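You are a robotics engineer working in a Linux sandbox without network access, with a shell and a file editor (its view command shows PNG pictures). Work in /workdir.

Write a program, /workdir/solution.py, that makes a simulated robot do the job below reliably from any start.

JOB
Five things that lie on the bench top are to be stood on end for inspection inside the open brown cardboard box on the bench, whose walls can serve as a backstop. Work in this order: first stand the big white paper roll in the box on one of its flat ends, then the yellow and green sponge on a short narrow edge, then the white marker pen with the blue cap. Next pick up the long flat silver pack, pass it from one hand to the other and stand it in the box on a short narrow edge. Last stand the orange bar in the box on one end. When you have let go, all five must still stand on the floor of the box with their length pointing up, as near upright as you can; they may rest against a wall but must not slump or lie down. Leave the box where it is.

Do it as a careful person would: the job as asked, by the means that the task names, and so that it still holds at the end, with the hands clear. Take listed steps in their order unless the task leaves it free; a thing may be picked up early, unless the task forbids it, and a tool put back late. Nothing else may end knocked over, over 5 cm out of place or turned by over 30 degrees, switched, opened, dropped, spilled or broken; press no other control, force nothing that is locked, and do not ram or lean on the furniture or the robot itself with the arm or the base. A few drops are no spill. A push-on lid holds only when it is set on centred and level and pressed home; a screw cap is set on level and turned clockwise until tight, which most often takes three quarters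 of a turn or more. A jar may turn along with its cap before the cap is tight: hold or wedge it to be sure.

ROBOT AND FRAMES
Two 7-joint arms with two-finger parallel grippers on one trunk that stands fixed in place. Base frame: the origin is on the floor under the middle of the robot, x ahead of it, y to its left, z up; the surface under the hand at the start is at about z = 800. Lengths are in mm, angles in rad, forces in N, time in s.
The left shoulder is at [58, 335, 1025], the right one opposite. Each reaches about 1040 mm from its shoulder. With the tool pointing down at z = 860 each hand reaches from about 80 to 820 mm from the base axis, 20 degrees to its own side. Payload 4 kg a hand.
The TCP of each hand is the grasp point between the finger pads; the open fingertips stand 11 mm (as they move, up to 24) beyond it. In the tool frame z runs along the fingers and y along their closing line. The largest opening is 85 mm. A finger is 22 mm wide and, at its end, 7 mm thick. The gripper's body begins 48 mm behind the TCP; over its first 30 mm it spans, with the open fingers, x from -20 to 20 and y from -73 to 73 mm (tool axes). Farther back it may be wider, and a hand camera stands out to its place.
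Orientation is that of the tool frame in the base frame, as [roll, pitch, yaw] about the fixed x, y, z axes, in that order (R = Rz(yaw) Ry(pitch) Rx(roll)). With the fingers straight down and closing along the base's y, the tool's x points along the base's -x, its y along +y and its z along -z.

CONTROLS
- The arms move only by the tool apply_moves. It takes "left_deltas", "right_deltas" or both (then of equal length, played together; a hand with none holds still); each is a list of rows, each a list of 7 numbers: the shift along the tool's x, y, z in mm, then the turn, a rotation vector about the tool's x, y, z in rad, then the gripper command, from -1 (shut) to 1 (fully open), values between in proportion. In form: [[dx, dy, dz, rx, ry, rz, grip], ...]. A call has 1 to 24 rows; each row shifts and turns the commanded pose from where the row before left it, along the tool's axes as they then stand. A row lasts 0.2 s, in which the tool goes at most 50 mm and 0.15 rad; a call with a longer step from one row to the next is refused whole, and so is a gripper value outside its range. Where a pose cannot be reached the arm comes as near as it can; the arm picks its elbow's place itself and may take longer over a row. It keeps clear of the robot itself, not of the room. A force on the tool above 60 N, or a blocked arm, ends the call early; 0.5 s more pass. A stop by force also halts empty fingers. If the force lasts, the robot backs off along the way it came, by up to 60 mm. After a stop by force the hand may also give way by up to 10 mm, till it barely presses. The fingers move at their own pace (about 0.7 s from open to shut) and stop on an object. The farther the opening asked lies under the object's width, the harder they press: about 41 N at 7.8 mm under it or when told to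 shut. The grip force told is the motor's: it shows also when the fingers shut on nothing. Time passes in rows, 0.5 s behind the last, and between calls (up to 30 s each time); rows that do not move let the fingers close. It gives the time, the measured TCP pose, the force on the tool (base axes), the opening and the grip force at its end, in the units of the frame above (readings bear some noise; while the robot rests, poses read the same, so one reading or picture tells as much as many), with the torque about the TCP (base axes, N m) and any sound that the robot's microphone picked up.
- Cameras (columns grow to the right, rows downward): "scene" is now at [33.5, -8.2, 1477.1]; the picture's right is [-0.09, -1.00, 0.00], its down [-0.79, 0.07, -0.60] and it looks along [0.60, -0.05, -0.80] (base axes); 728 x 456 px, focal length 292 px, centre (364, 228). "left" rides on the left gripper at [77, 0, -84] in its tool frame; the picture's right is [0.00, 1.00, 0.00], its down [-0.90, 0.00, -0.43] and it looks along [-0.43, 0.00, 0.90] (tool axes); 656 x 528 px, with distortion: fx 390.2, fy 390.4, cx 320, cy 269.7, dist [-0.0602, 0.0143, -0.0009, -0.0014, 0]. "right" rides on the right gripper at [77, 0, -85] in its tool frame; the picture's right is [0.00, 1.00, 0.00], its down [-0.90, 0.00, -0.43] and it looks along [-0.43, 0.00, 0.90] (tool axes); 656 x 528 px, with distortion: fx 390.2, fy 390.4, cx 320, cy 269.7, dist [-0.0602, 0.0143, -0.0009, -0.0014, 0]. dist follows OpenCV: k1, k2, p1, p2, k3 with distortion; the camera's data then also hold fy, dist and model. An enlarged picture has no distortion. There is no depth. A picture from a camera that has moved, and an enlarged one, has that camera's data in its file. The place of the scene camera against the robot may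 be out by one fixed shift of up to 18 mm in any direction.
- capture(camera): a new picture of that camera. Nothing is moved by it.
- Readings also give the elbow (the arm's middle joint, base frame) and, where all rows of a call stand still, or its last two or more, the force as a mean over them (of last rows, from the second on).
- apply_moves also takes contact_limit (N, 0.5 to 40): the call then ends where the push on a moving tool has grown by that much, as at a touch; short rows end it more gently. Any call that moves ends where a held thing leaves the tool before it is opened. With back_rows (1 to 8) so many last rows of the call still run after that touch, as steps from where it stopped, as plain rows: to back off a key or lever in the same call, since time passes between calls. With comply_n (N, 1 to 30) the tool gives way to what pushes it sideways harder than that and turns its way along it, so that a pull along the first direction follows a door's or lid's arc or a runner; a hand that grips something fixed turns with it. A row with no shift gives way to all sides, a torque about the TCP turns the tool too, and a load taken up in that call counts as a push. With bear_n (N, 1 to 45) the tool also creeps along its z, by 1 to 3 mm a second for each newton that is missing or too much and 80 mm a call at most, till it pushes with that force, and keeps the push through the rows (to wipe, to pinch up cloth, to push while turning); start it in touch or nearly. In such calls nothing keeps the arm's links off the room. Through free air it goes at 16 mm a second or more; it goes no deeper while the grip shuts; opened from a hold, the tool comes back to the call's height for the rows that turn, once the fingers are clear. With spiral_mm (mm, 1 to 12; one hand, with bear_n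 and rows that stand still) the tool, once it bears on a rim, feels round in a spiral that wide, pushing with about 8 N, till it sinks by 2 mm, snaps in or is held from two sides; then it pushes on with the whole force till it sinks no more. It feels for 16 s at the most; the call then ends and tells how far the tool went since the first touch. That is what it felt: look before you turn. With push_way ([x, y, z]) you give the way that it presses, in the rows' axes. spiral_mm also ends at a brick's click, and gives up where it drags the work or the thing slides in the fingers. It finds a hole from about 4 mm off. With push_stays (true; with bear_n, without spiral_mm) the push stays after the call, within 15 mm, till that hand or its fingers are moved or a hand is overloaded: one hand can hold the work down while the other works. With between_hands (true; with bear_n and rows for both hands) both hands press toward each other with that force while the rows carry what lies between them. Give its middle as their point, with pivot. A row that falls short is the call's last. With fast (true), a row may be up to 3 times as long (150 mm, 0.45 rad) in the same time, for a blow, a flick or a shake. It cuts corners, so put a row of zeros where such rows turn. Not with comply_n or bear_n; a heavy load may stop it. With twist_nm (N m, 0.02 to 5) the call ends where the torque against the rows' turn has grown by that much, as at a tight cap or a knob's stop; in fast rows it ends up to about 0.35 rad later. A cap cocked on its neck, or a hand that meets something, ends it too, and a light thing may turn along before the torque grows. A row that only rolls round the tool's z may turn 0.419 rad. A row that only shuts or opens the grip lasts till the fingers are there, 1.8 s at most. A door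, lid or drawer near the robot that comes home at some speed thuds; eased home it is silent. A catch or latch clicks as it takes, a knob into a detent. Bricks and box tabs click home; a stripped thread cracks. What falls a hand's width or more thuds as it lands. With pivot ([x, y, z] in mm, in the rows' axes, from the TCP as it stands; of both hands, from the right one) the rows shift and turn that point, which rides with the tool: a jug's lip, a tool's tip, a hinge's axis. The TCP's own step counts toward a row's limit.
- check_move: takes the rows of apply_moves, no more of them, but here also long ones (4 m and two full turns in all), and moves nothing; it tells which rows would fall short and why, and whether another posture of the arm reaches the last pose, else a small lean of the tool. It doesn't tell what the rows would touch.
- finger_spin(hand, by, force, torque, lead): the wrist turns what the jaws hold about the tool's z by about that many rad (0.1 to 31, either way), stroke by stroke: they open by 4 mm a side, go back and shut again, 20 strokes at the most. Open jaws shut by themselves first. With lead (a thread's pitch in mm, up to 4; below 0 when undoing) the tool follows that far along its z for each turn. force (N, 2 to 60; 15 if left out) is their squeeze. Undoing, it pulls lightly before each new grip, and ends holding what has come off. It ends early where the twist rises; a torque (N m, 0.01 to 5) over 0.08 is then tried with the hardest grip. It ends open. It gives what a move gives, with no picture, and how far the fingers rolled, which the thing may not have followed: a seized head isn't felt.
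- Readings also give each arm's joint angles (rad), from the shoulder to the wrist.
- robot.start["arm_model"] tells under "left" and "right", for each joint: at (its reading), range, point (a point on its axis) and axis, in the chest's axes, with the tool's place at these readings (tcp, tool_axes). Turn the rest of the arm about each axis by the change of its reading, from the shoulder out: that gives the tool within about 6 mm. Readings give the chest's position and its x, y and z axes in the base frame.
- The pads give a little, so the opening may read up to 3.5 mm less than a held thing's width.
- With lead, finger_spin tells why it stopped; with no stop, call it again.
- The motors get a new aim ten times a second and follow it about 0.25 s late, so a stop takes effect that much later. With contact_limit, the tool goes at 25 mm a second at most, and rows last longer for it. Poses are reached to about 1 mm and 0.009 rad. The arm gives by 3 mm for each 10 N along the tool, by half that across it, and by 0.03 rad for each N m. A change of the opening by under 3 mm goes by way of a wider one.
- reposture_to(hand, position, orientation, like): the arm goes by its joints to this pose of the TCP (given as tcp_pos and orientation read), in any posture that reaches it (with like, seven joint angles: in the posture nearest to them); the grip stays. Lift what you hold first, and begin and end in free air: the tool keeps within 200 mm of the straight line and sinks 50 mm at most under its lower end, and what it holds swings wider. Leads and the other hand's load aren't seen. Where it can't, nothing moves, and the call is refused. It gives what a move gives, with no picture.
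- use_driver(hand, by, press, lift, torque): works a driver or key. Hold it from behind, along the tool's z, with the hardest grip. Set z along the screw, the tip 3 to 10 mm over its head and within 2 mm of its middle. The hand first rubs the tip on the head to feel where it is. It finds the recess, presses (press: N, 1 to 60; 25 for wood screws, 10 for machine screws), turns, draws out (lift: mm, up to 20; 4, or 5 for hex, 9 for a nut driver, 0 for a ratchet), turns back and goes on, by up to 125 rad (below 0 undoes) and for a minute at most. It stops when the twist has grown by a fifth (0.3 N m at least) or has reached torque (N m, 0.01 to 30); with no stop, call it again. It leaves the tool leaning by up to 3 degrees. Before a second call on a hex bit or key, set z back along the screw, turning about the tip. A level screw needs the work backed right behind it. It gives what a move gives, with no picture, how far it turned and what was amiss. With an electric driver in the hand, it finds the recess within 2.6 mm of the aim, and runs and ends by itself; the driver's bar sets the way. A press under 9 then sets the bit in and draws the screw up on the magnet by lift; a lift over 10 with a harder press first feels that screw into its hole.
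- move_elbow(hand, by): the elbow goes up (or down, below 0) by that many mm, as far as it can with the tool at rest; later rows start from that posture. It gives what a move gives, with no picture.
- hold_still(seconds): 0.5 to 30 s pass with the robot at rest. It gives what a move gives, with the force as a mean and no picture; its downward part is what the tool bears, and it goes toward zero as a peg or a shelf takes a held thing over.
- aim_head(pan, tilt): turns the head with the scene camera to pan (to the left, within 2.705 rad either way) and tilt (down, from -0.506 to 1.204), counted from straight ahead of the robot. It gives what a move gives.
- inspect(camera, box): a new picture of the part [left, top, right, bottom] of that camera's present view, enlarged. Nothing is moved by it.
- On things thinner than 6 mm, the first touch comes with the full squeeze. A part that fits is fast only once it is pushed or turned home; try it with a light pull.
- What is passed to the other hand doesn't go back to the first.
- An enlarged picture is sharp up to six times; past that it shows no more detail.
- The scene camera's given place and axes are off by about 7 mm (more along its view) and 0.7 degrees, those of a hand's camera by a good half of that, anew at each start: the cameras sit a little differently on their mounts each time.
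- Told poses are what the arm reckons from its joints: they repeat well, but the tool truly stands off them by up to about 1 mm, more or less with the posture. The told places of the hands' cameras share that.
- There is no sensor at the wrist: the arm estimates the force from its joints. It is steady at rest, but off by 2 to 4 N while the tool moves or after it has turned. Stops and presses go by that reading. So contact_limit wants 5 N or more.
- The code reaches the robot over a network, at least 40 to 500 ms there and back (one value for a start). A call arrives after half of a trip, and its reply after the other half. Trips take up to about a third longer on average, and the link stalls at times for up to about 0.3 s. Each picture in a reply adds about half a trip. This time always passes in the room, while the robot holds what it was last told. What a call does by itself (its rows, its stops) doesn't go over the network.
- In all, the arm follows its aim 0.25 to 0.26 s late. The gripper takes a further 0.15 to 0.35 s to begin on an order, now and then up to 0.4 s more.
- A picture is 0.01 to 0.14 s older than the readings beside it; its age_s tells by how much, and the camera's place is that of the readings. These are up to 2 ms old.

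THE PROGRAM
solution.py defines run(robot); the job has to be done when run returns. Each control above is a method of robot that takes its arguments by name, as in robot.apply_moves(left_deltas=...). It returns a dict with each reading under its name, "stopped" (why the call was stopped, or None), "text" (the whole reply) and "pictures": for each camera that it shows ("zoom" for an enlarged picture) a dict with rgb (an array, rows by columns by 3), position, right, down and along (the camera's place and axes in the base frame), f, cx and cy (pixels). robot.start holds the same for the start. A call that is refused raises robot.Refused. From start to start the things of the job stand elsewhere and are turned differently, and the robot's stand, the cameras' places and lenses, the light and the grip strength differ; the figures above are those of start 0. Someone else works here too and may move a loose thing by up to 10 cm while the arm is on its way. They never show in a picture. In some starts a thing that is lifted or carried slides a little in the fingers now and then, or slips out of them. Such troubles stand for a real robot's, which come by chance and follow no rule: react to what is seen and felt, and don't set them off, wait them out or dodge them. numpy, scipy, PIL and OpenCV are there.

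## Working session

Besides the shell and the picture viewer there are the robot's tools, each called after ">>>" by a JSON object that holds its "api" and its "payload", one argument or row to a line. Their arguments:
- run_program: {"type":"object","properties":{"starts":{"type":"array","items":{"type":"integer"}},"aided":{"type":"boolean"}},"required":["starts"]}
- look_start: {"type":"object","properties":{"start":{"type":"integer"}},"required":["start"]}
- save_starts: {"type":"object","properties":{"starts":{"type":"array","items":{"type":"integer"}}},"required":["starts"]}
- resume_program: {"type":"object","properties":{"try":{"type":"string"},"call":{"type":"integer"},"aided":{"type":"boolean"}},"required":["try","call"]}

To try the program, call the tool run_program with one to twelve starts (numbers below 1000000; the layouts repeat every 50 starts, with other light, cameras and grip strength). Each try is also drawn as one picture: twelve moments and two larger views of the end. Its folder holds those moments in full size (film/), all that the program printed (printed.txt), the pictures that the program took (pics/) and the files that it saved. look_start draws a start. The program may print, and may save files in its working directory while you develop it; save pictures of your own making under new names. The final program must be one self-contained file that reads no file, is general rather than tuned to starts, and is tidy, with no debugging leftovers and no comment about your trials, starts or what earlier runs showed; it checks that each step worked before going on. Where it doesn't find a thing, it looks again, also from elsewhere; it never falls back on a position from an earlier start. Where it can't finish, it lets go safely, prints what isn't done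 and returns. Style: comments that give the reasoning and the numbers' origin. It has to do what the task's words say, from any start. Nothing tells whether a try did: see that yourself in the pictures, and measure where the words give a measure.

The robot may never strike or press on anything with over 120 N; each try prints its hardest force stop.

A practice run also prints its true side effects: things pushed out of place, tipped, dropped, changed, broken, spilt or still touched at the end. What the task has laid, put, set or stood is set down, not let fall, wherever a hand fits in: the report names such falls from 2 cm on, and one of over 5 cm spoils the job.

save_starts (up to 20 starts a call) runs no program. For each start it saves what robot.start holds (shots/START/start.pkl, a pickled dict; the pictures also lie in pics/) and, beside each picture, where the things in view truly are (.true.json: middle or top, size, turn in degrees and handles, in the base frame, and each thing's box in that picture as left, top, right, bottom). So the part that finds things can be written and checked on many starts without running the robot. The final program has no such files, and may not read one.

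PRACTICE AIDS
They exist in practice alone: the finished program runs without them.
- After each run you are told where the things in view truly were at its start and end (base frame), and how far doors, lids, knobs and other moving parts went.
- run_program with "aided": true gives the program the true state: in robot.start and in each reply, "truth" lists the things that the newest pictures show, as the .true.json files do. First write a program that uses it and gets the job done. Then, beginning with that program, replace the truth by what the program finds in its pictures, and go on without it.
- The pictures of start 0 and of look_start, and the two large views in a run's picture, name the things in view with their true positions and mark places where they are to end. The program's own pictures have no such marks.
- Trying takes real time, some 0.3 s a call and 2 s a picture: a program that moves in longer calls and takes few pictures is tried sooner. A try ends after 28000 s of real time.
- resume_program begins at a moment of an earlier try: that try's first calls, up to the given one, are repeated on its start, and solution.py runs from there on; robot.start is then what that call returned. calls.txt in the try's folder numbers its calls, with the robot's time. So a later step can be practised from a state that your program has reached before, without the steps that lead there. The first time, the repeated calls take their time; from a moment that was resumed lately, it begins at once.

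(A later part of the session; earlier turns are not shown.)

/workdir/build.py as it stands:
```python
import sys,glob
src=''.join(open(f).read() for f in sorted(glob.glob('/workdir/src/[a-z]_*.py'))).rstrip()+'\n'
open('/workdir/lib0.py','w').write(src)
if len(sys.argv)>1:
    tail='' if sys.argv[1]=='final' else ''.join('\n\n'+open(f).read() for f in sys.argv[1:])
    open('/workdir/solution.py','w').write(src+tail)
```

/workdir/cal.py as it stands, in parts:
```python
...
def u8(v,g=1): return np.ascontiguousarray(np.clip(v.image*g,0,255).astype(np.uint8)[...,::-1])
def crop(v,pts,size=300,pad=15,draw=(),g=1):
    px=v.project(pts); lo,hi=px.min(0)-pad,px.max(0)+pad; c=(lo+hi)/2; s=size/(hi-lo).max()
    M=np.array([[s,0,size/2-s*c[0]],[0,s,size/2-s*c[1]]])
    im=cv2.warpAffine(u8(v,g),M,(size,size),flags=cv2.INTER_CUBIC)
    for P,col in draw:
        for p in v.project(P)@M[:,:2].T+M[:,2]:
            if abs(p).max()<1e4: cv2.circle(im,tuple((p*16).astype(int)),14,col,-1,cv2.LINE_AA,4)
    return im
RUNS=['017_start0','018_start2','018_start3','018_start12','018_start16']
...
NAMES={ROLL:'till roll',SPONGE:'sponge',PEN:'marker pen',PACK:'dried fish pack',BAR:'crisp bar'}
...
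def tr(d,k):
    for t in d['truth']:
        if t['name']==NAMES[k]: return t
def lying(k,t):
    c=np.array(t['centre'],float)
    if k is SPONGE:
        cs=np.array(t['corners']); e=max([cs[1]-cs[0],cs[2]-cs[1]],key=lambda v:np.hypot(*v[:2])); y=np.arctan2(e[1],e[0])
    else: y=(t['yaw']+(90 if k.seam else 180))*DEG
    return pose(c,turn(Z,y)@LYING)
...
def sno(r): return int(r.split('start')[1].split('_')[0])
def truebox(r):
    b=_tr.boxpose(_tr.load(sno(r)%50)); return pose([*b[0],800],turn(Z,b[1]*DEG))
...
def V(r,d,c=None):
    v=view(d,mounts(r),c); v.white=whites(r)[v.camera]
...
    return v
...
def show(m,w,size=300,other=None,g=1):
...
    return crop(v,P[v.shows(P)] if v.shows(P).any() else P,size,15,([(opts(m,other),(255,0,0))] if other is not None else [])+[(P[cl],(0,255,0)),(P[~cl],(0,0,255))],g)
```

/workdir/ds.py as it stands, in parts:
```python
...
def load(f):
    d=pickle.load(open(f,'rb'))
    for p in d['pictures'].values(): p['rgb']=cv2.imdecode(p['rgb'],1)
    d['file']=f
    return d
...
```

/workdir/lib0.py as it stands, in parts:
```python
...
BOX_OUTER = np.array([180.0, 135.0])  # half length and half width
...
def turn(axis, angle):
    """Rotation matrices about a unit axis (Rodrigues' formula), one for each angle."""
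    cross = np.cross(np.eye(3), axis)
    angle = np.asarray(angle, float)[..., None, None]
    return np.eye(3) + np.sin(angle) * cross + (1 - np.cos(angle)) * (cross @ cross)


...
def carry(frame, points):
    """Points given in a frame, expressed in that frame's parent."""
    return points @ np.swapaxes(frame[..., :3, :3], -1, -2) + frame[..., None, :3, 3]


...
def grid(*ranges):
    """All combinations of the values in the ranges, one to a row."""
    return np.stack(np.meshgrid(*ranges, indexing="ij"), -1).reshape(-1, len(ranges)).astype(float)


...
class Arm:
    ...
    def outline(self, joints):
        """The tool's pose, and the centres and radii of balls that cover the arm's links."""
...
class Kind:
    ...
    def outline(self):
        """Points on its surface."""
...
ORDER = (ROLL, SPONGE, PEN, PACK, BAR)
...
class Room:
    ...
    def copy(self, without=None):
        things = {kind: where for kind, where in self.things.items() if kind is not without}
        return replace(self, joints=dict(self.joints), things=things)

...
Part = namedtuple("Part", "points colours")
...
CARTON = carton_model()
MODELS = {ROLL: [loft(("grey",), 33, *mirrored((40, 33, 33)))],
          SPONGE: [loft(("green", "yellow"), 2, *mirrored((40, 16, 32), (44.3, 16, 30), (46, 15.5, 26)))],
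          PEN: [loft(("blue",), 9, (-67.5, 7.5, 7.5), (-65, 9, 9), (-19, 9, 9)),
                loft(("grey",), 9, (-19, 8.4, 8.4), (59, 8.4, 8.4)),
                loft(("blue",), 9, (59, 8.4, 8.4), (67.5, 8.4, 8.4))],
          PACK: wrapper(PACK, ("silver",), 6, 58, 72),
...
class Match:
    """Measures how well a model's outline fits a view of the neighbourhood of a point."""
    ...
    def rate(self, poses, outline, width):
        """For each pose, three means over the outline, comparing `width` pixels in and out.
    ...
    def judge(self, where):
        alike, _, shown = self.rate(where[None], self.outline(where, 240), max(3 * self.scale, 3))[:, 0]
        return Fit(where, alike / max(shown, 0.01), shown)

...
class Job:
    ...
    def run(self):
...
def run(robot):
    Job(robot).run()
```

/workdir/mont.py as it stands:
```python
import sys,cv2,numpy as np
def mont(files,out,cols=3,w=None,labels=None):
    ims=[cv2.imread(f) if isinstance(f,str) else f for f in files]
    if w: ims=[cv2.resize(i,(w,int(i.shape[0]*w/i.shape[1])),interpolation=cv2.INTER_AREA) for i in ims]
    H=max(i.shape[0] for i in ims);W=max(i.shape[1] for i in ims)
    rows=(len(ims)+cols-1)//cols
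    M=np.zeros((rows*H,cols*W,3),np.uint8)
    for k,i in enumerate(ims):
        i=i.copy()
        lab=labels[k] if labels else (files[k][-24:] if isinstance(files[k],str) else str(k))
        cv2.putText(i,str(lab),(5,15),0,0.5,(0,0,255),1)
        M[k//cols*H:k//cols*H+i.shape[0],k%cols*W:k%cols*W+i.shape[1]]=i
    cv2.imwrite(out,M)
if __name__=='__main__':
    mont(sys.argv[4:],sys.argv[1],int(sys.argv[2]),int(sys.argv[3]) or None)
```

```bash
cd /workdir && cat ds.py cal.py f1.py f3.py f4.py f5.py fake.py
```

```text
import pickle,glob,cv2,numpy as np
def load(f):
    d=pickle.load(open(f,'rb'))
    for p in d['pictures'].values(): p['rgb']=cv2.imdecode(p['rgb'],1)
    d['file']=f
    return d
def run(folder,tags=None):
    return [load(f) for f in sorted(glob.glob(f'/workdir/runs/{folder}/d*.pkl')) if tags is None or f.rsplit('_',1)[1][:-4] in tags]
def bgr(p): return np.ascontiguousarray(p['rgb'][...,::-1])
import ds,time,sys,os,pickle,io,contextlib
from lib0 import *
np.set_printoptions(precision=1,suppress=True,linewidth=200)
def mounts(r,redo=False):
    f=f'/workdir/runs/{r}/mounts.pk'
    if redo or not os.path.exists(f):
        D=ds.run(r,('start','calib','tile'))
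        with contextlib.redirect_stdout(io.StringIO()): m=calibrate([View.of('scene' if c=='zoom' else c,p) for d in D for c,p in d['pictures'].items() if c!='scene'])
        pickle.dump(m,open(f,'wb'))
    return pickle.load(open(f,'rb'))
def view(d,m,c=None):
    c=c or next(iter(d['pictures'])); p=d['pictures'][c]
    v=View.of(('scene' if c=='zoom' else c),p); v.frame=v.frame@m[v.camera]; return v
def u8(v,g=1): return np.ascontiguousarray(np.clip(v.image*g,0,255).astype(np.uint8)[...,::-1])
def crop(v,pts,size=300,pad=15,draw=(),g=1):
    px=v.project(pts); lo,hi=px.min(0)-pad,px.max(0)+pad; c=(lo+hi)/2; s=size/(hi-lo).max()
    M=np.array([[s,0,size/2-s*c[0]],[0,s,size/2-s*c[1]]])
    im=cv2.warpAffine(u8(v,g),M,(size,size),flags=cv2.INTER_CUBIC)
    for P,col in draw:
        for p in v.project(P)@M[:,:2].T+M[:,2]:
            if abs(p).max()<1e4: cv2.circle(im,tuple((p*16).astype(int)),14,col,-1,cv2.LINE_AA,4)
    return im
RUNS=['017_start0','018_start2','018_start3','018_start12','018_start16']
RUNS+=[f'019_start{s}' for s in (4,5,6,7,8,9,10,11,13,14,15,17)]
NAMES={ROLL:'till roll',SPONGE:'sponge',PEN:'marker pen',PACK:'dried fish pack',BAR:'crisp bar'}
BYNAME={k.name:k for k in ORDER}
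def tr(d,k):
    for t in d['truth']:
        if t['name']==NAMES[k]: return t
def lying(k,t):
    c=np.array(t['centre'],float)
    if k is SPONGE:
        cs=np.array(t['corners']); e=max([cs[1]-cs[0],cs[2]-cs[1]],key=lambda v:np.hypot(*v[:2])); y=np.arctan2(e[1],e[0])
    else: y=(t['yaw']+(90 if k.seam else 180))*DEG
    return pose(c,turn(Z,y)@LYING)
import truth as _tr
def sno(r): return int(r.split('start')[1].split('_')[0])
def truebox(r):
    b=_tr.boxpose(_tr.load(sno(r)%50)); return pose([*b[0],800],turn(Z,b[1]*DEG))
def truecorner(r): return np.array(_tr.load(sno(r)%50)['dried fish pack']['centre'][:2])-[470,-150]+[320,490]
def whites(r):
    f=f'/workdir/runs/{r}/white.pk'
    if not os.path.exists(f):
        m=mounts(r); W={}; c=truecorner(r)
        for d in ds.run(r,('start','calib','tile')):
            for cam in d['pictures']:
                v=view(d,m,cam); P=grid(np.arange(c[0]+20,c[0]+250,10),np.arange(-450,400,10),[800]); P=P[v.shows(P,4)]; p=v.project(P).round().astype(int)
                W.setdefault(v.camera,[]).append(blurred(v.image,1)[p[:,1],p[:,0]])
        for k in W:
            a=np.concatenate(W[k]); a=a[(a.max(1)<245)&(a.min(1)>100)]; W[k]=np.median(a/a.mean(1,keepdims=True),0)
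        pickle.dump(W,open(f,'wb'))
    return pickle.load(open(f,'rb'))
def V(r,d,c=None):
    v=view(d,mounts(r),c); v.white=whites(r)[v.camera]
    if v.camera!='scene': v.blockers=finger_clouds(d['tools'][v.camera],d['widths'][v.camera])
    return v
def opts(m,w,n=120): return carry(w,np.concatenate([o[1] for o in m.outline(w,n)]))
def show(m,w,size=300,other=None,g=1):
    P=opts(m,w); v=m.view; px=v.project(P).round().astype(int).clip(0,np.array(v.image.shape[1::-1])-1); cl=v.free_depth[px[:,1],px[:,0]]>v.depth(P)
    return crop(v,P[v.shows(P)] if v.shows(P).any() else P,size,15,([(opts(m,other),(255,0,0))] if other is not None else [])+[(P[cl],(0,255,0)),(P[~cl],(0,0,255))],g)
# hover fits against truth
from cal import *
import mont
rng=np.random.default_rng(1); R={}; ims=[]; L=[]
for r in RUNS:
    for d in ds.run(r,('follow',)):
        k=BYNAME[d['kind']]; t=tr(d,k)
        if not t or t['centre'][2]>835 or (len(sys.argv)>1 and k.name[-4:].strip() not in sys.argv[1:]): continue
        w=lying(k,t); v=V(r,d)
        if difference(w,d['guess'])[0]>20: continue
        near=np.linalg.norm(d['tools'][d['hand']][:3,3]-w[:3,3])<110
        g=level_moves(w)(rng.normal(size=3)*[4,4,4*DEG]); t0=time.time()
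        m=Match(v,MODELS[k],g[:3,3]); f,*q=m.refine(g)
        e=inverse(w)@f; s=np.sign(carry(inverse(w),v.eye[None])[0,2]); err=[e[1,3],e[2,3]*s,np.arcsin(e[1,2])/DEG]
        R.setdefault((k.name,near),[]).append([*err,*q,time.time()-t0])
        if max(np.abs(err))>3 or q[0]<.35: ims.append(show(m,f,240,w)); L.append(f'{r[-7:]} {np.array(err)} {q[0]:.2f}')
for k,a in R.items():
    a=np.array(a); print(k,len(a),'mean',a.mean(0)[:3],'sd',a.std(0)[:3],'max',abs(a).max(0)[:3],'q %.2f min %.2f vis %.2f t %.2f'%(a[:,3].mean(),a[:,3].min(),a[:,4].min(),a[:,5].mean()))
print(len(ims))
if ims: mont.mont(ims[:24],'v/a.png',8,None,L)
# in-hand fits against truth
from cal import *
import mont,lib0
rng=np.random.default_rng(1)
def held(k):
    out=[]
    for r in RUNS:
        if r=='017_start0' and k is BAR or r.startswith('018') and k is BAR and 0: continue
        for d in ds.run(r,('held',)):
            t=tr(d,k)
            if d['kind']!=k.name or not t: continue
            tool=d['tools'][d['hand']]; w=tool@inverse(d['grip']); c=np.array(t['centre'],float)
            if np.linalg.norm(c-w[:3,3])>25: continue
            cands=[0.]
            if k.seam or (k.is_round and abs(w[2,2])>.9):
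                want=abs(np.cos(t['tilt']*DEG)) if k.seam else abs(np.sin(t['tilt']*DEG))
                a=np.arange(-12,12,.05)*DEG; e=abs(np.arcsin(abs((w[:3,:3]@turn(Y,a))[:,2,2]).clip(0,1))-np.arcsin(want))
                cands=[a[i] for i in range(1,len(a)-1) if e[i]<=e[i-1] and e[i]<=e[i+1]] or [0.]
            zone='low' if abs(w[2,2])>.9 and c[2]<940 else 'entry' if abs(w[2,2])>.9 else 'level'
            out.append((r,d,tool,[pose(c,w[:3,:3]@turn(Y,a)) for a in cands],w,zone))
    return out
def err(f,T,top):
    E=[]
    for w in T:
        e=inverse(w)@f; E.append([e[0,3],e[2,3]*top,np.arcsin(e[0,2])/DEG*top])
    i=np.argmin([abs(e[2]) for e in E]); return E[i],T[i]
if __name__=='__main__':
  R={}; ims=[]; L=[]
  for n in sys.argv[2:]:
    k=[k for k in ORDER if n in k.name][0]
    for r,d,tool,T,w,zone in held(k):
        v=V(r,d); grip=inverse(pose(T[0][:3,3],w[:3,:3]))@tool; top=top_of(grip)
        grip=inverse(grip_moves(tool,grip)(rng.normal(size=3)*[2,2,2*DEG]))@tool
        m=Match(v,MODELS[k],tool[:3,3]); f=m.refine(tool@inverse(grip),grip_moves(tool,grip),np.array([4,4,4*DEG])); q=m.quality(f)
        e,tw=err(f,T,top); R.setdefault((k.name,zone),[]).append([*e,*q])
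        if max(np.abs(e)*[1,1,2])>float(sys.argv[1]): ims.append(show(m,f,240,tw)); L.append(f'{sno(r)} {np.array(e)} {q[0]:.2f}')
  for k,a in R.items():
    a=np.array(a); print(k,len(a),'mean',a.mean(0)[:3],'sd',a.std(0)[:3],'max',abs(a).max(0)[:3],'q %.2f min %.2f vis %.2f'%(a[:,3].mean(),a[:,3].min(),a[:,4].min()))
  print(len(ims)); I=np.linspace(0,len(ims)-1,min(len(ims),16)).astype(int)
  if ims: mont.mont([ims[i] for i in I],f'v/{sys.argv[2]}.png',8,None,[L[i] for i in I])
# in-hand tracking against truth
from f3 import *
def seqs(k):
    S=[]; key=None
    for e in held(k):
        r,d,tool,T,w,zone=e; sl=round(np.arccos(abs(d['grip'][2,2]))/DEG); v=V(r,d); d['pictures']=None
        if key!=(r,d['hand'],sl) or (zone=='level' and k is not PACK): key=(r,d['hand'],sl); S.append([])
        if len(S[-1])<4: S[-1].append((*e,v,sl))
    return [s for s in S if len(s)>1]
def runseq(k,s,w0):
    r,d,tool,T,w,zone,v0,sl=s[0]; top=top_of(d['grip']); grip=inverse(w0)@tool; grip[1,3]=0; im=Imprint(v0,k,tool,grip); out=[]
    for r,d,tool,T,w,zone,v,sl in s[1:]:
        grip,q=im.track(v,tool,grip); e,tw=err(tool@inverse(grip),T,top); out.append([*e,q,sno(r),sl])
    return np.array(out)
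for n in sys.argv[1].split(','):
    k=[k for k in ORDER if n in k.name][0]; S=seqs(k); W=[]
    for s in S:
        r,d,tool,T,w=s[0][:5]
        C=T if difference(T[0],w)[1]>1.5*DEG else [pose(T[0][:3,3],w[:3,:3])]
        W.append(C[0] if len(C)==1 else min(C,key=lambda c:abs(runseq(k,s,c)[:,:3]).sum()))
    for setting in sys.argv[2:]:
        old=dict(vars(lib0)); exec(setting,vars(lib0))
        a=np.concatenate([runseq(k,s,w) for s,w in zip(S,W)])
        b=a[np.argsort(-(abs(a[:,:3])*[1,.6,2]).max(1))[:3]]
        print(n,f'{setting:32s}','rms',np.sqrt((a[:,:3]**2).mean(0)).round(2).tolist(),'max',abs(a).max(0)[:3],'qmin %.2f'%a[:,3].min(),'worst',b[:,4:].astype(int).tolist(),flush=True)
        vars(lib0).update(old)
# survey: corner, white, carton, things in the scene tiles
from cal import *
import mont
ims=[];L=[]
for r in RUNS[int(sys.argv[1])::2]:
    D=ds.run(r,('tile',)); T=[V(r,d) for d in D]; t0=time.time()
    w=white_of(T); c=bench_top(T[:2]); b=truebox(r); f=find_carton(T[2]); e=inverse(b)@f.where
    o=f'{sno(r):2d} w{abs(w-T[0].white).max():.3f} corner{c-truecorner(r)} box{f.where[:2,3]-b[:2,3]} {np.arcsin(e[0,1]*e[0,0])/DEG:.1f} q{f.quality:.2f}'
    if sno(r) in(2,5,9,10): ims.append(show(Match(T[2],CARTON,b[:3,3]),f.where,480)); L.append(r)
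    for v in T: v.blockers=tuple(carry(f.where,p.points) for p in CARTON[1:])
    d0=ds.run(r,('survey',))[0]
    for k in ORDER:
        t=tr(d0,k) or _tr.load(sno(r))[NAMES[k]]; w=lying(k,t)
        ok=lambda p:(p[...,0]>c[0]-10)&(p[...,1]<c[1]+10)&((abs(carry(inverse(f.where),p)[...,:2])>BOX_OUTER).any(-1))
        F=[(find(v,k,800,m,(270,320),ok),v) for v,m in zip(T,((510,285),(510,-245)))]; F=sorted([a for a in F if a[0]],key=lambda a:-a[0][0])
        if not F: o+=f' | {k.name} NONE'; continue
        (s,g),v=F[0]; e=inverse(w)@g.where; dist=np.linalg.norm(e[:3,3]); an=np.arccos(min(1,e[2,2] if k is PEN else abs(e[2,2])))/DEG
        wrong=max([a[0][0] for a in F if np.linalg.norm(a[0][1].where[:3,3]-w[:3,3])>40],default=0)
        o+=f' | {dist:.0f} {an:.0f} {s:.2f}/{wrong:.2f}'
        if dist>6 or an>6 or abs(e[0,0])<.9: o+='*'; ims.append(show(Match(v,MODELS[k],w[:3,3]),g.where,480,w)); L.append(r+k.name)
    print(o,f'{time.time()-t0:.0f}s',flush=True)
mont.mont(ims[:8] or [np.zeros((9,9,3),np.uint8)],f'v/p{sys.argv[1]}.png',4,None,L or [''])
"""Kinematic stand-in for the simulator: tests planning and logic only."""
import os; os.environ['OMP_NUM_THREADS']='1'
import sys,time,io,contextlib,traceback
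import lib0; from t3 import *
class Refused(Exception): pass
class Fake:
    Refused=Refused
    def __init__(s,n):
        s.d=pickle.load(open(f'shots/{n}/start.pkl','rb')); s.room=mkroom(n); s.A=s.room.arms
        s.q={h:np.array(s.d[h+'_joint angles']) for h in HANDS}; s.w={h:85. for h in HANDS}; s.hold={}; s.t=0; s.things=s.room.things; s.calls=0
        s.start={**s.d,**s.reply()}; s.mingap=99; s.carry=0
    def reply(s,stopped=None):
        r={'stopped':stopped,'time_s':s.t,'text':''}; s.calls+=1
        for h in HANDS:
            T=s.A[h].tool(s.q[h]); r.update({h+'_joint angles':list(s.q[h]),h+'_tcp_pos':list(T[:3,3]),h+'_orientation':list(Rotation.from_matrix(T[:3,:3]).as_euler('xyz')),h+'_width':s.w[h],h+'_grasp_force':(40 if h in s.hold else 0),h+'_force':[0,0,0]})
        return r
    def sync(s,h):
        if h in s.hold: k,g=s.hold[h]; s.things[k]=s.A[h].tool(s.q[h])@inverse(g)
    def tick(s,dt): s.t+=dt; s.carry+=dt*bool(s.hold)
    def aim_head(s,**k): return s.reply()
    def hold_still(s,seconds): s.tick(seconds); return s.reply()
    def reposture_to(s,hand,position,orientation,like):
        like=np.array(like); s.tick(.5+3*abs(like-s.q[hand]).max())
        s.q[hand]=s.A[hand].settle(like+np.random.normal(0,.02,7),s.A[hand].tool(like)); s.sync(hand); return s.reply()
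    def apply_moves(s,contact_limit=None,**k):
        s.tick(.5); T={n[:-7]:s.A[n[:-7]].tool(s.q[n[:-7]]) for n in k}
        for i in range(len(next(iter(k.values())))):
            s.tick(.2)
            for n,rows in k.items():
                h=n[:-7]; r=np.array(rows[i]); assert np.linalg.norm(r[:3])<=50 and (np.linalg.norm(r[3:6])<=.15 or np.linalg.norm(r[3:5])<1e-3 and abs(r[5])<.41),r
                T[h]=T[h]@pose(r[:3],Rotation.from_rotvec(r[3:6]).as_matrix()); s.q[h]=s.A[h].settle(s.q[h],T[h]); s.sync(h)
                if difference(T[h],s.A[h].tool(s.q[h]))[0]>2: return s.reply('fell short')
                if ((s.q[h]<s.A[h].low-.1)|(s.q[h]>s.A[h].high+.1)).any(): print('JOINT LIMIT',h,s.q[h].round(2))
                w=(r[6]+1)*42.5
                if h in s.hold:
                    kind=s.hold[h][0]
                    if w>kind.size[1]: del s.hold[h]; s.w[h]=w
                    elif contact_limit:
                        low=carry(s.things[kind],kind.outline())[:,2].min()
                        if low<=(FLOOR_Z if s.room.in_box(s.things[kind][:3,3]) else BENCH_Z)+.01: return s.reply('contact')
                else:
                    s.w[h]=w
                    for kind,where in s.things.items():
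                        if w<kind.size[1] and np.linalg.norm(np.maximum(abs(carry(inverse(where),T[h][None,:3,3])[0])-kind.half,0))<15:
                            s.hold[h]=(kind,inverse(where)@T[h]); s.w[h]=max(w,kind.size[1]-13) if kind.is_soft else kind.size[1]
        return s.reply()
class Eyes:
    def __init__(s,bot): s.bot=bot; s.room=bot.room; s.f=bot.robot
    def survey(s):
        s.room.box=s.f.room.box; s.room.corner=s.f.room.corner
        for h in HANDS: s.f.q[h]=PARK+np.eye(7)[6]*-2
        s.bot.note(s.f.reply())
    def look_round(s,kind): s.room.things.update(s.f.things)
    def follow(s,kind,hand,where): return min(symmetries(kind,s.f.things[kind]),key=lambda v:difference(v,where)[1])
    def in_hand(s,kind,hand,grip): return grip
    def check_box(s,hand): pass
    def stands(s,kind,hand): return True
lib0.Eyes=Eyes
_pl=lib0.plan_layout; LOG=[]
def pl(o,*a,**k):
    r=_pl(o,*a,**k); LOG.append(f'L{r[1]:.0f}' if r else 'L-'); return r
lib0.plan_layout=pl
_b=lib0.Job.put_on_bench
def b(s,*a): LOG.append('stage:'+s.hold.kind.name[-4:]); return _b(s,*a)
lib0.Job.put_on_bench=b
if __name__=='__main__':
    for n in map(int,sys.argv[1:]):
        f=Fake(n); t0=time.time(); LOG.clear(); out=io.StringIO()
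        with contextlib.redirect_stdout(out):
            try: lib0.run(f)
            except Exception: traceback.print_exc(file=out,limit=-3)
        ok=[f.room.in_box(w[:3,3]) and abs(w[2,2])>.99 for w in f.things.values()]
        lines=out.getvalue().splitlines()
        print(n,'OK' if all(ok) else f'FAIL {np.array(ok)*1}',f'sim {f.t:.0f}s carry {f.carry:.0f}s cpu {time.time()-t0:.0f}s calls {f.calls}',*LOG[:12],'|',' | '.join(f'{l} x{lines.count(l)}' for l in dict.fromkeys(lines)),flush=True)
```

View /workdir/v/a.png

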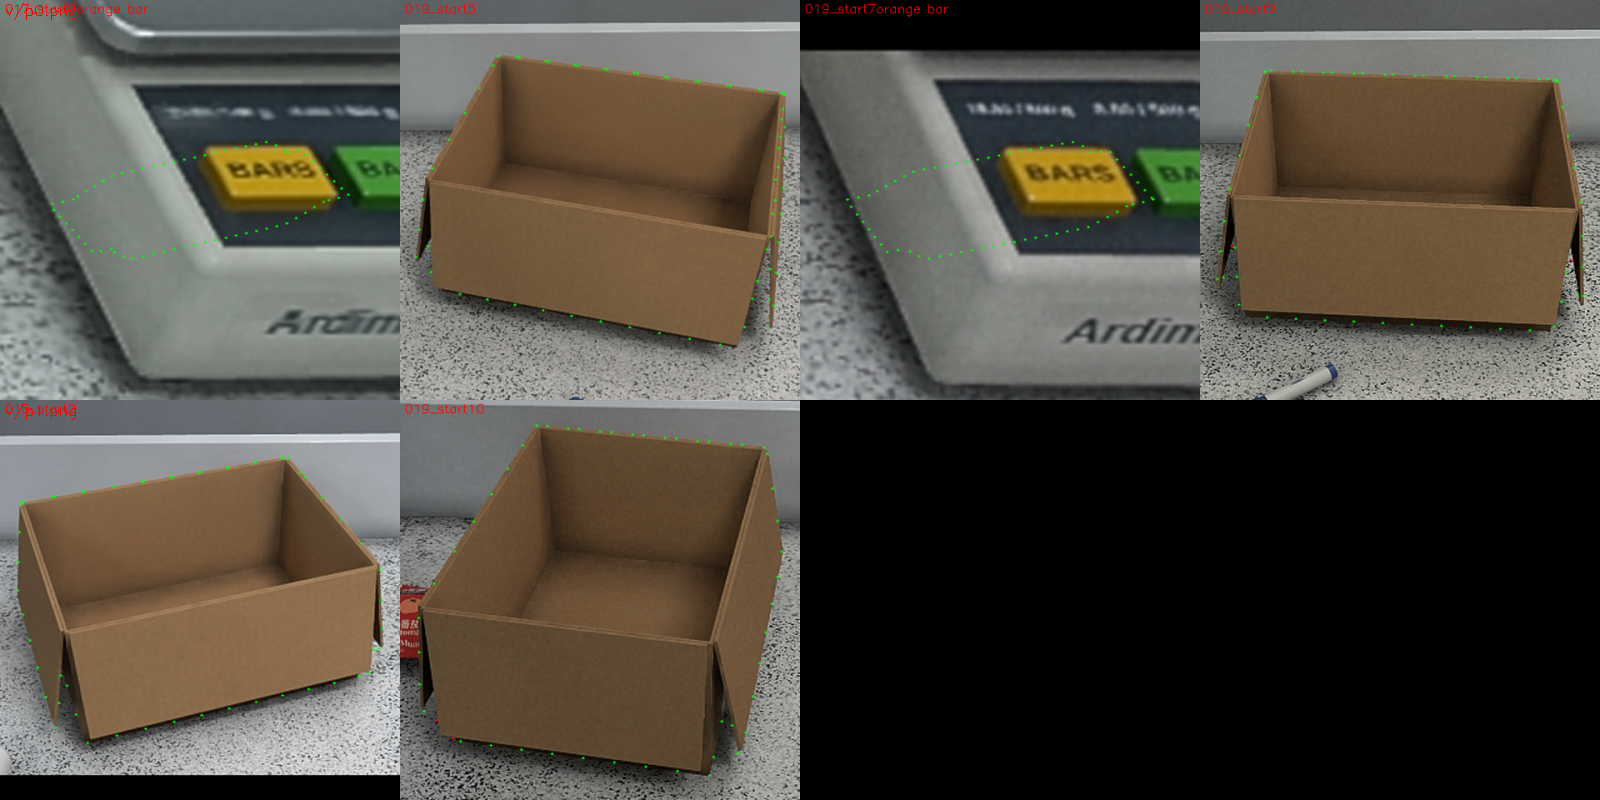

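```bash
cd /workdir && cat > f6.py <<'EOF'
from cal import *
import mont
COL=np.array([(128,128,128),(230,200,200),(255,0,0),(160,160,0),(0,200,0),(0,255,255),(40,80,130),(0,140,255),(0,0,255)],np.uint8)
k=[k for k in ORDER if sys.argv[1] in k.name][0]
ims=[];L=[]
for r in [RUNS[int(i)] for i in sys.argv[2:]]:
    T=[V(r,d) for d in ds.run(r,('tile',))]; d0=ds.run(r,('survey',))[0]
    t=tr(d0,k) or _tr.load(sno(r))[NAMES[k]]; w=lying(k,t); v=T[0] if w[1,3]>20 else T[1]
    m=Match(v,MODELS[k],w[:3,3]); P=carry(w,k.outline())
    ims.append(show(m,w,260)); L.append(f'{sno(r)} {m.judge(w).quality:.2f}')
    ims.append(crop(replace(v,image=COL[v.colours][...,::-1].astype(np.float32)),P,260)); L.append('')
    ims.append(crop(replace(v,image=np.dstack([255*m.layers[MODELS[k][0].colours][...,3]]*3)),P,260)); L.append('')
mont.mont(ims,'v/a.png',6,None,L)
EOF
python3 build.py && python3 f6.py bar 0 8 1 3 6 10 12 15
```

```text
(no output)
```

View /workdir/v/a.png

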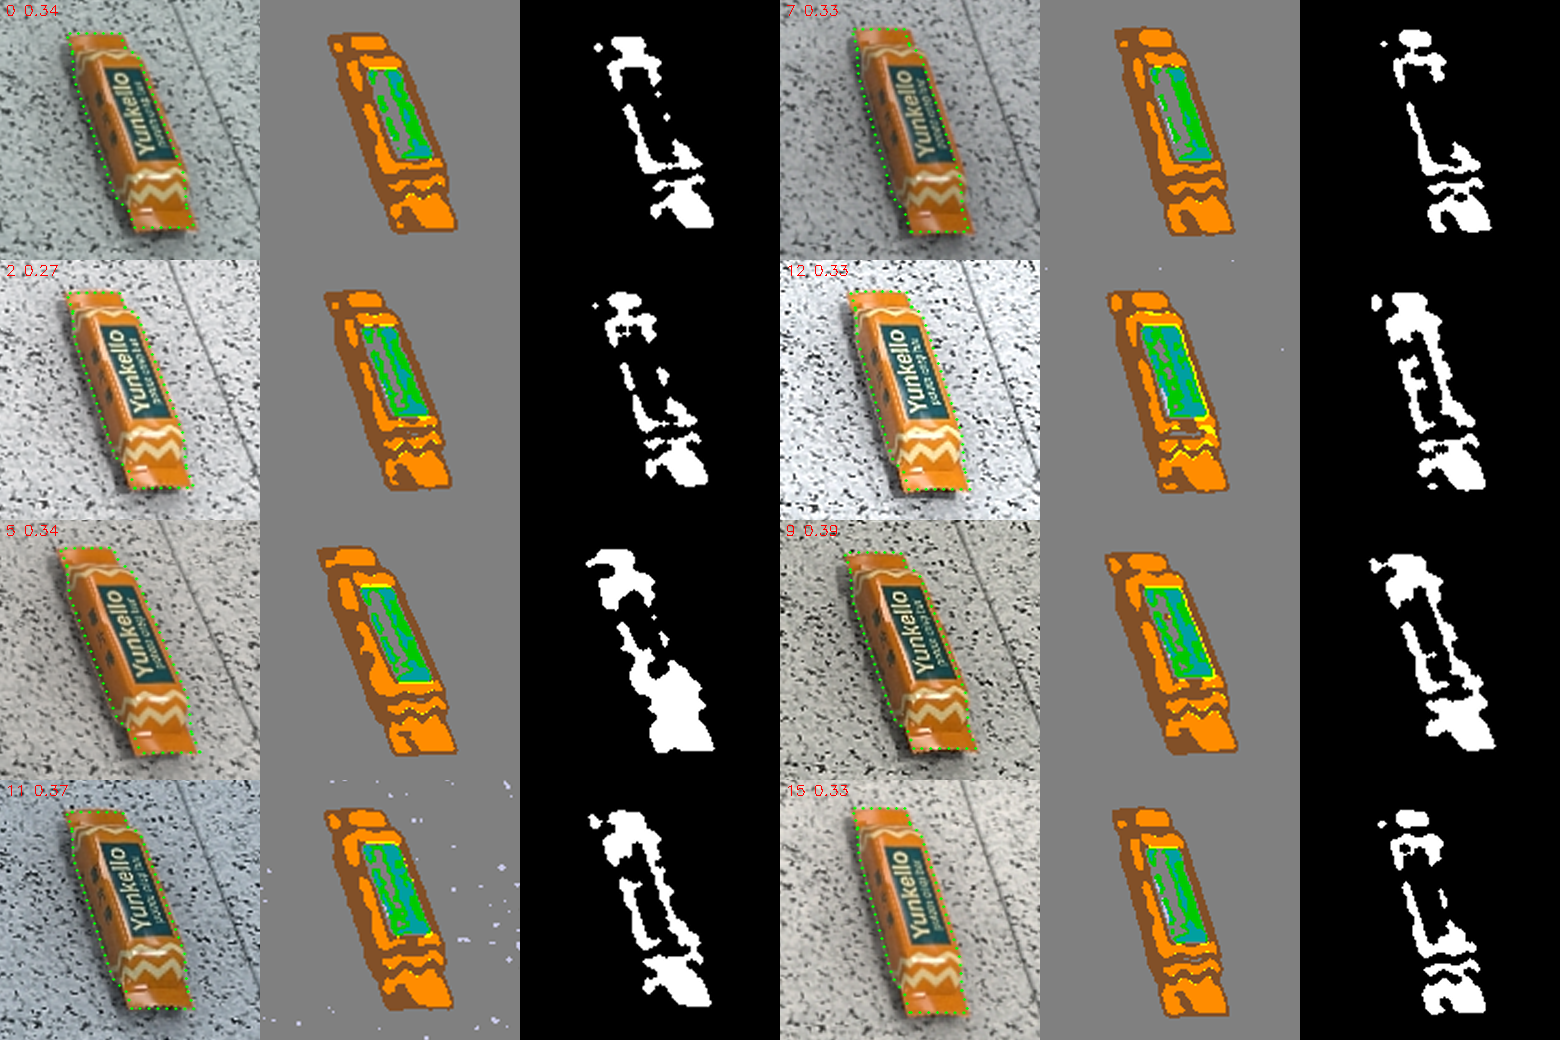

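```bash
cd /workdir && cat > f7.py <<'EOF'
from cal import *
import mont
COL=np.array([(128,128,128),(230,200,200),(255,0,0),(160,160,0),(0,200,0),(0,255,255),(40,80,130),(0,140,255),(0,0,255)],np.uint8)
ims=[];L=[]
for r in [RUNS[int(i)] for i in sys.argv[1:]]:
    A=[];B=[]
    for d in ds.run(r,('stands',))[:5]:
        v=V(r,d); A.append(cv2.resize(u8(v),(320,258))); B.append(cv2.resize(COL[v.colours],(320,258)))
    ims+=A+B; L+=[r]*len(A+B)
mont.mont(ims,'v/a.png',5,None,L)
EOF
python3 f7.py 8 12
```

```text
(no output)
```

View /workdir/v/a.png

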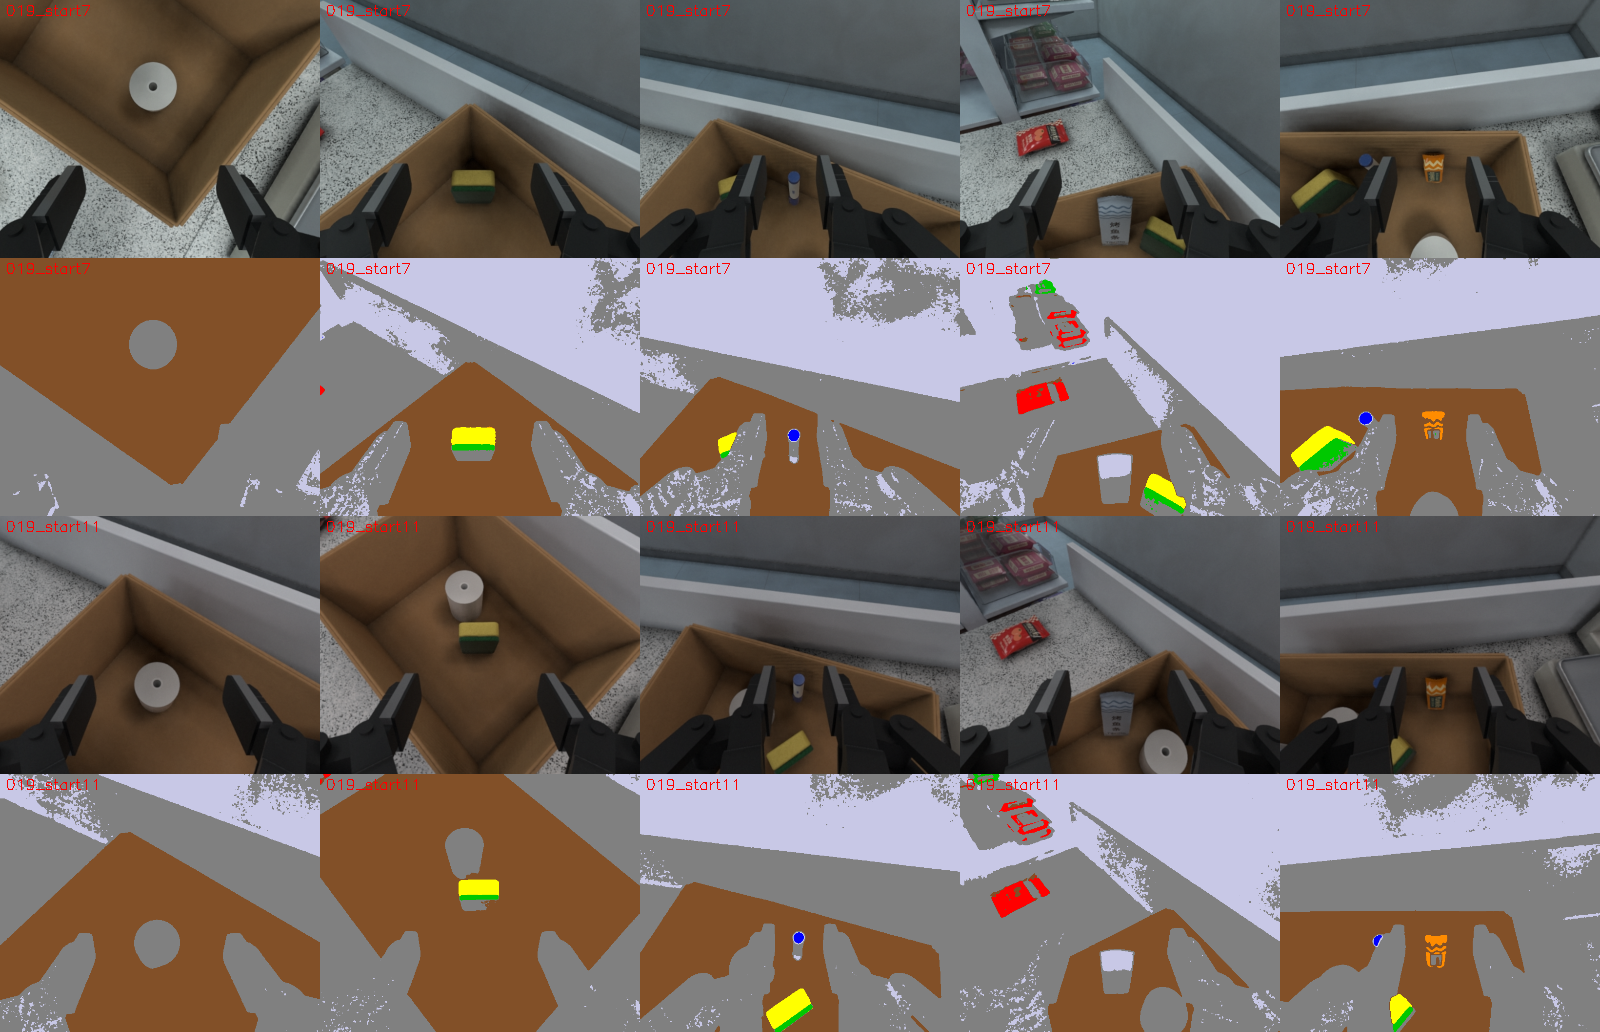

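```bash
cd /workdir && cat > f8.py <<'EOF'
from cal import *
data=[]
for r in RUNS:
    v=V(r,ds.run(r,('tile',))[2]); b=truebox(r); m=Match(v,CARTON,b[:3,3]); m.rate(b[None],m.outline(b,50),1.5); m.rate(b[None],m.outline(b,50),3); m.layers={}; v.__dict__.pop('tones'); data.append((m,b))
def model(p):
    rim,fo,fu,reach,drop,sp,body,fo2=p
    parts = [grid([-180-body, 180+body], [-135-body, 135+body], [0, rim])]
    for quarter in range(4):
        depth, span = BOX_OUTER[quarter % 2], BOX_OUTER[1 - quarter % 2] +sp
        profile = [(fo2, fu), (fo, -3), (reach, -drop), (reach-4, -drop-1)]
        parts.append([(depth + out, y, 170 + up) for out, up in profile for y in (-span, span)] @ turn(Z, quarter * np.pi / 2).T)
    return [Part(np.array(points), ("brown",)) for points in parts]
def sc(p):
    M=model(p); s=0
    for m,b in data:
        m.model=M; o=m.outline(b,500)
        for w in (1.5,3): a,e,_=m.rate(b[None],o,w)[:,0]; s+=a+2*e
    return s/len(data)/2
p=np.array([170,3,0,31,134,-2,0,1.]); best=sc(p); print(best)
for step in (2,1,.5):
    for it in range(3):
        ch=0
        for i in range(len(p)):
            for s in (step,-step):
                q=p.copy(); q[i]+=s; v=sc(q)
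                if v>best+1e-3: best,p,ch=v,q,1; break
        if not ch: break
    print(step,round(best,3),p.tolist(),flush=True)
EOF
time python3 f8.py
```

```text
2.200943
2 2.301 [172.0, -1.0, 0.0, 31.0, 130.0, -6.0, 0.0, 3.0]
1 2.311 [171.0, -2.0, -1.0, 31.0, 130.0, -5.0, 0.0, 3.0]
0.5 2.317 [171.5, -2.0, -0.5, 31.0, 130.0, -5.0, -0.5, 3.0]
real	0m17.560s
user	0m17.395s
sys	0m0.348s
```

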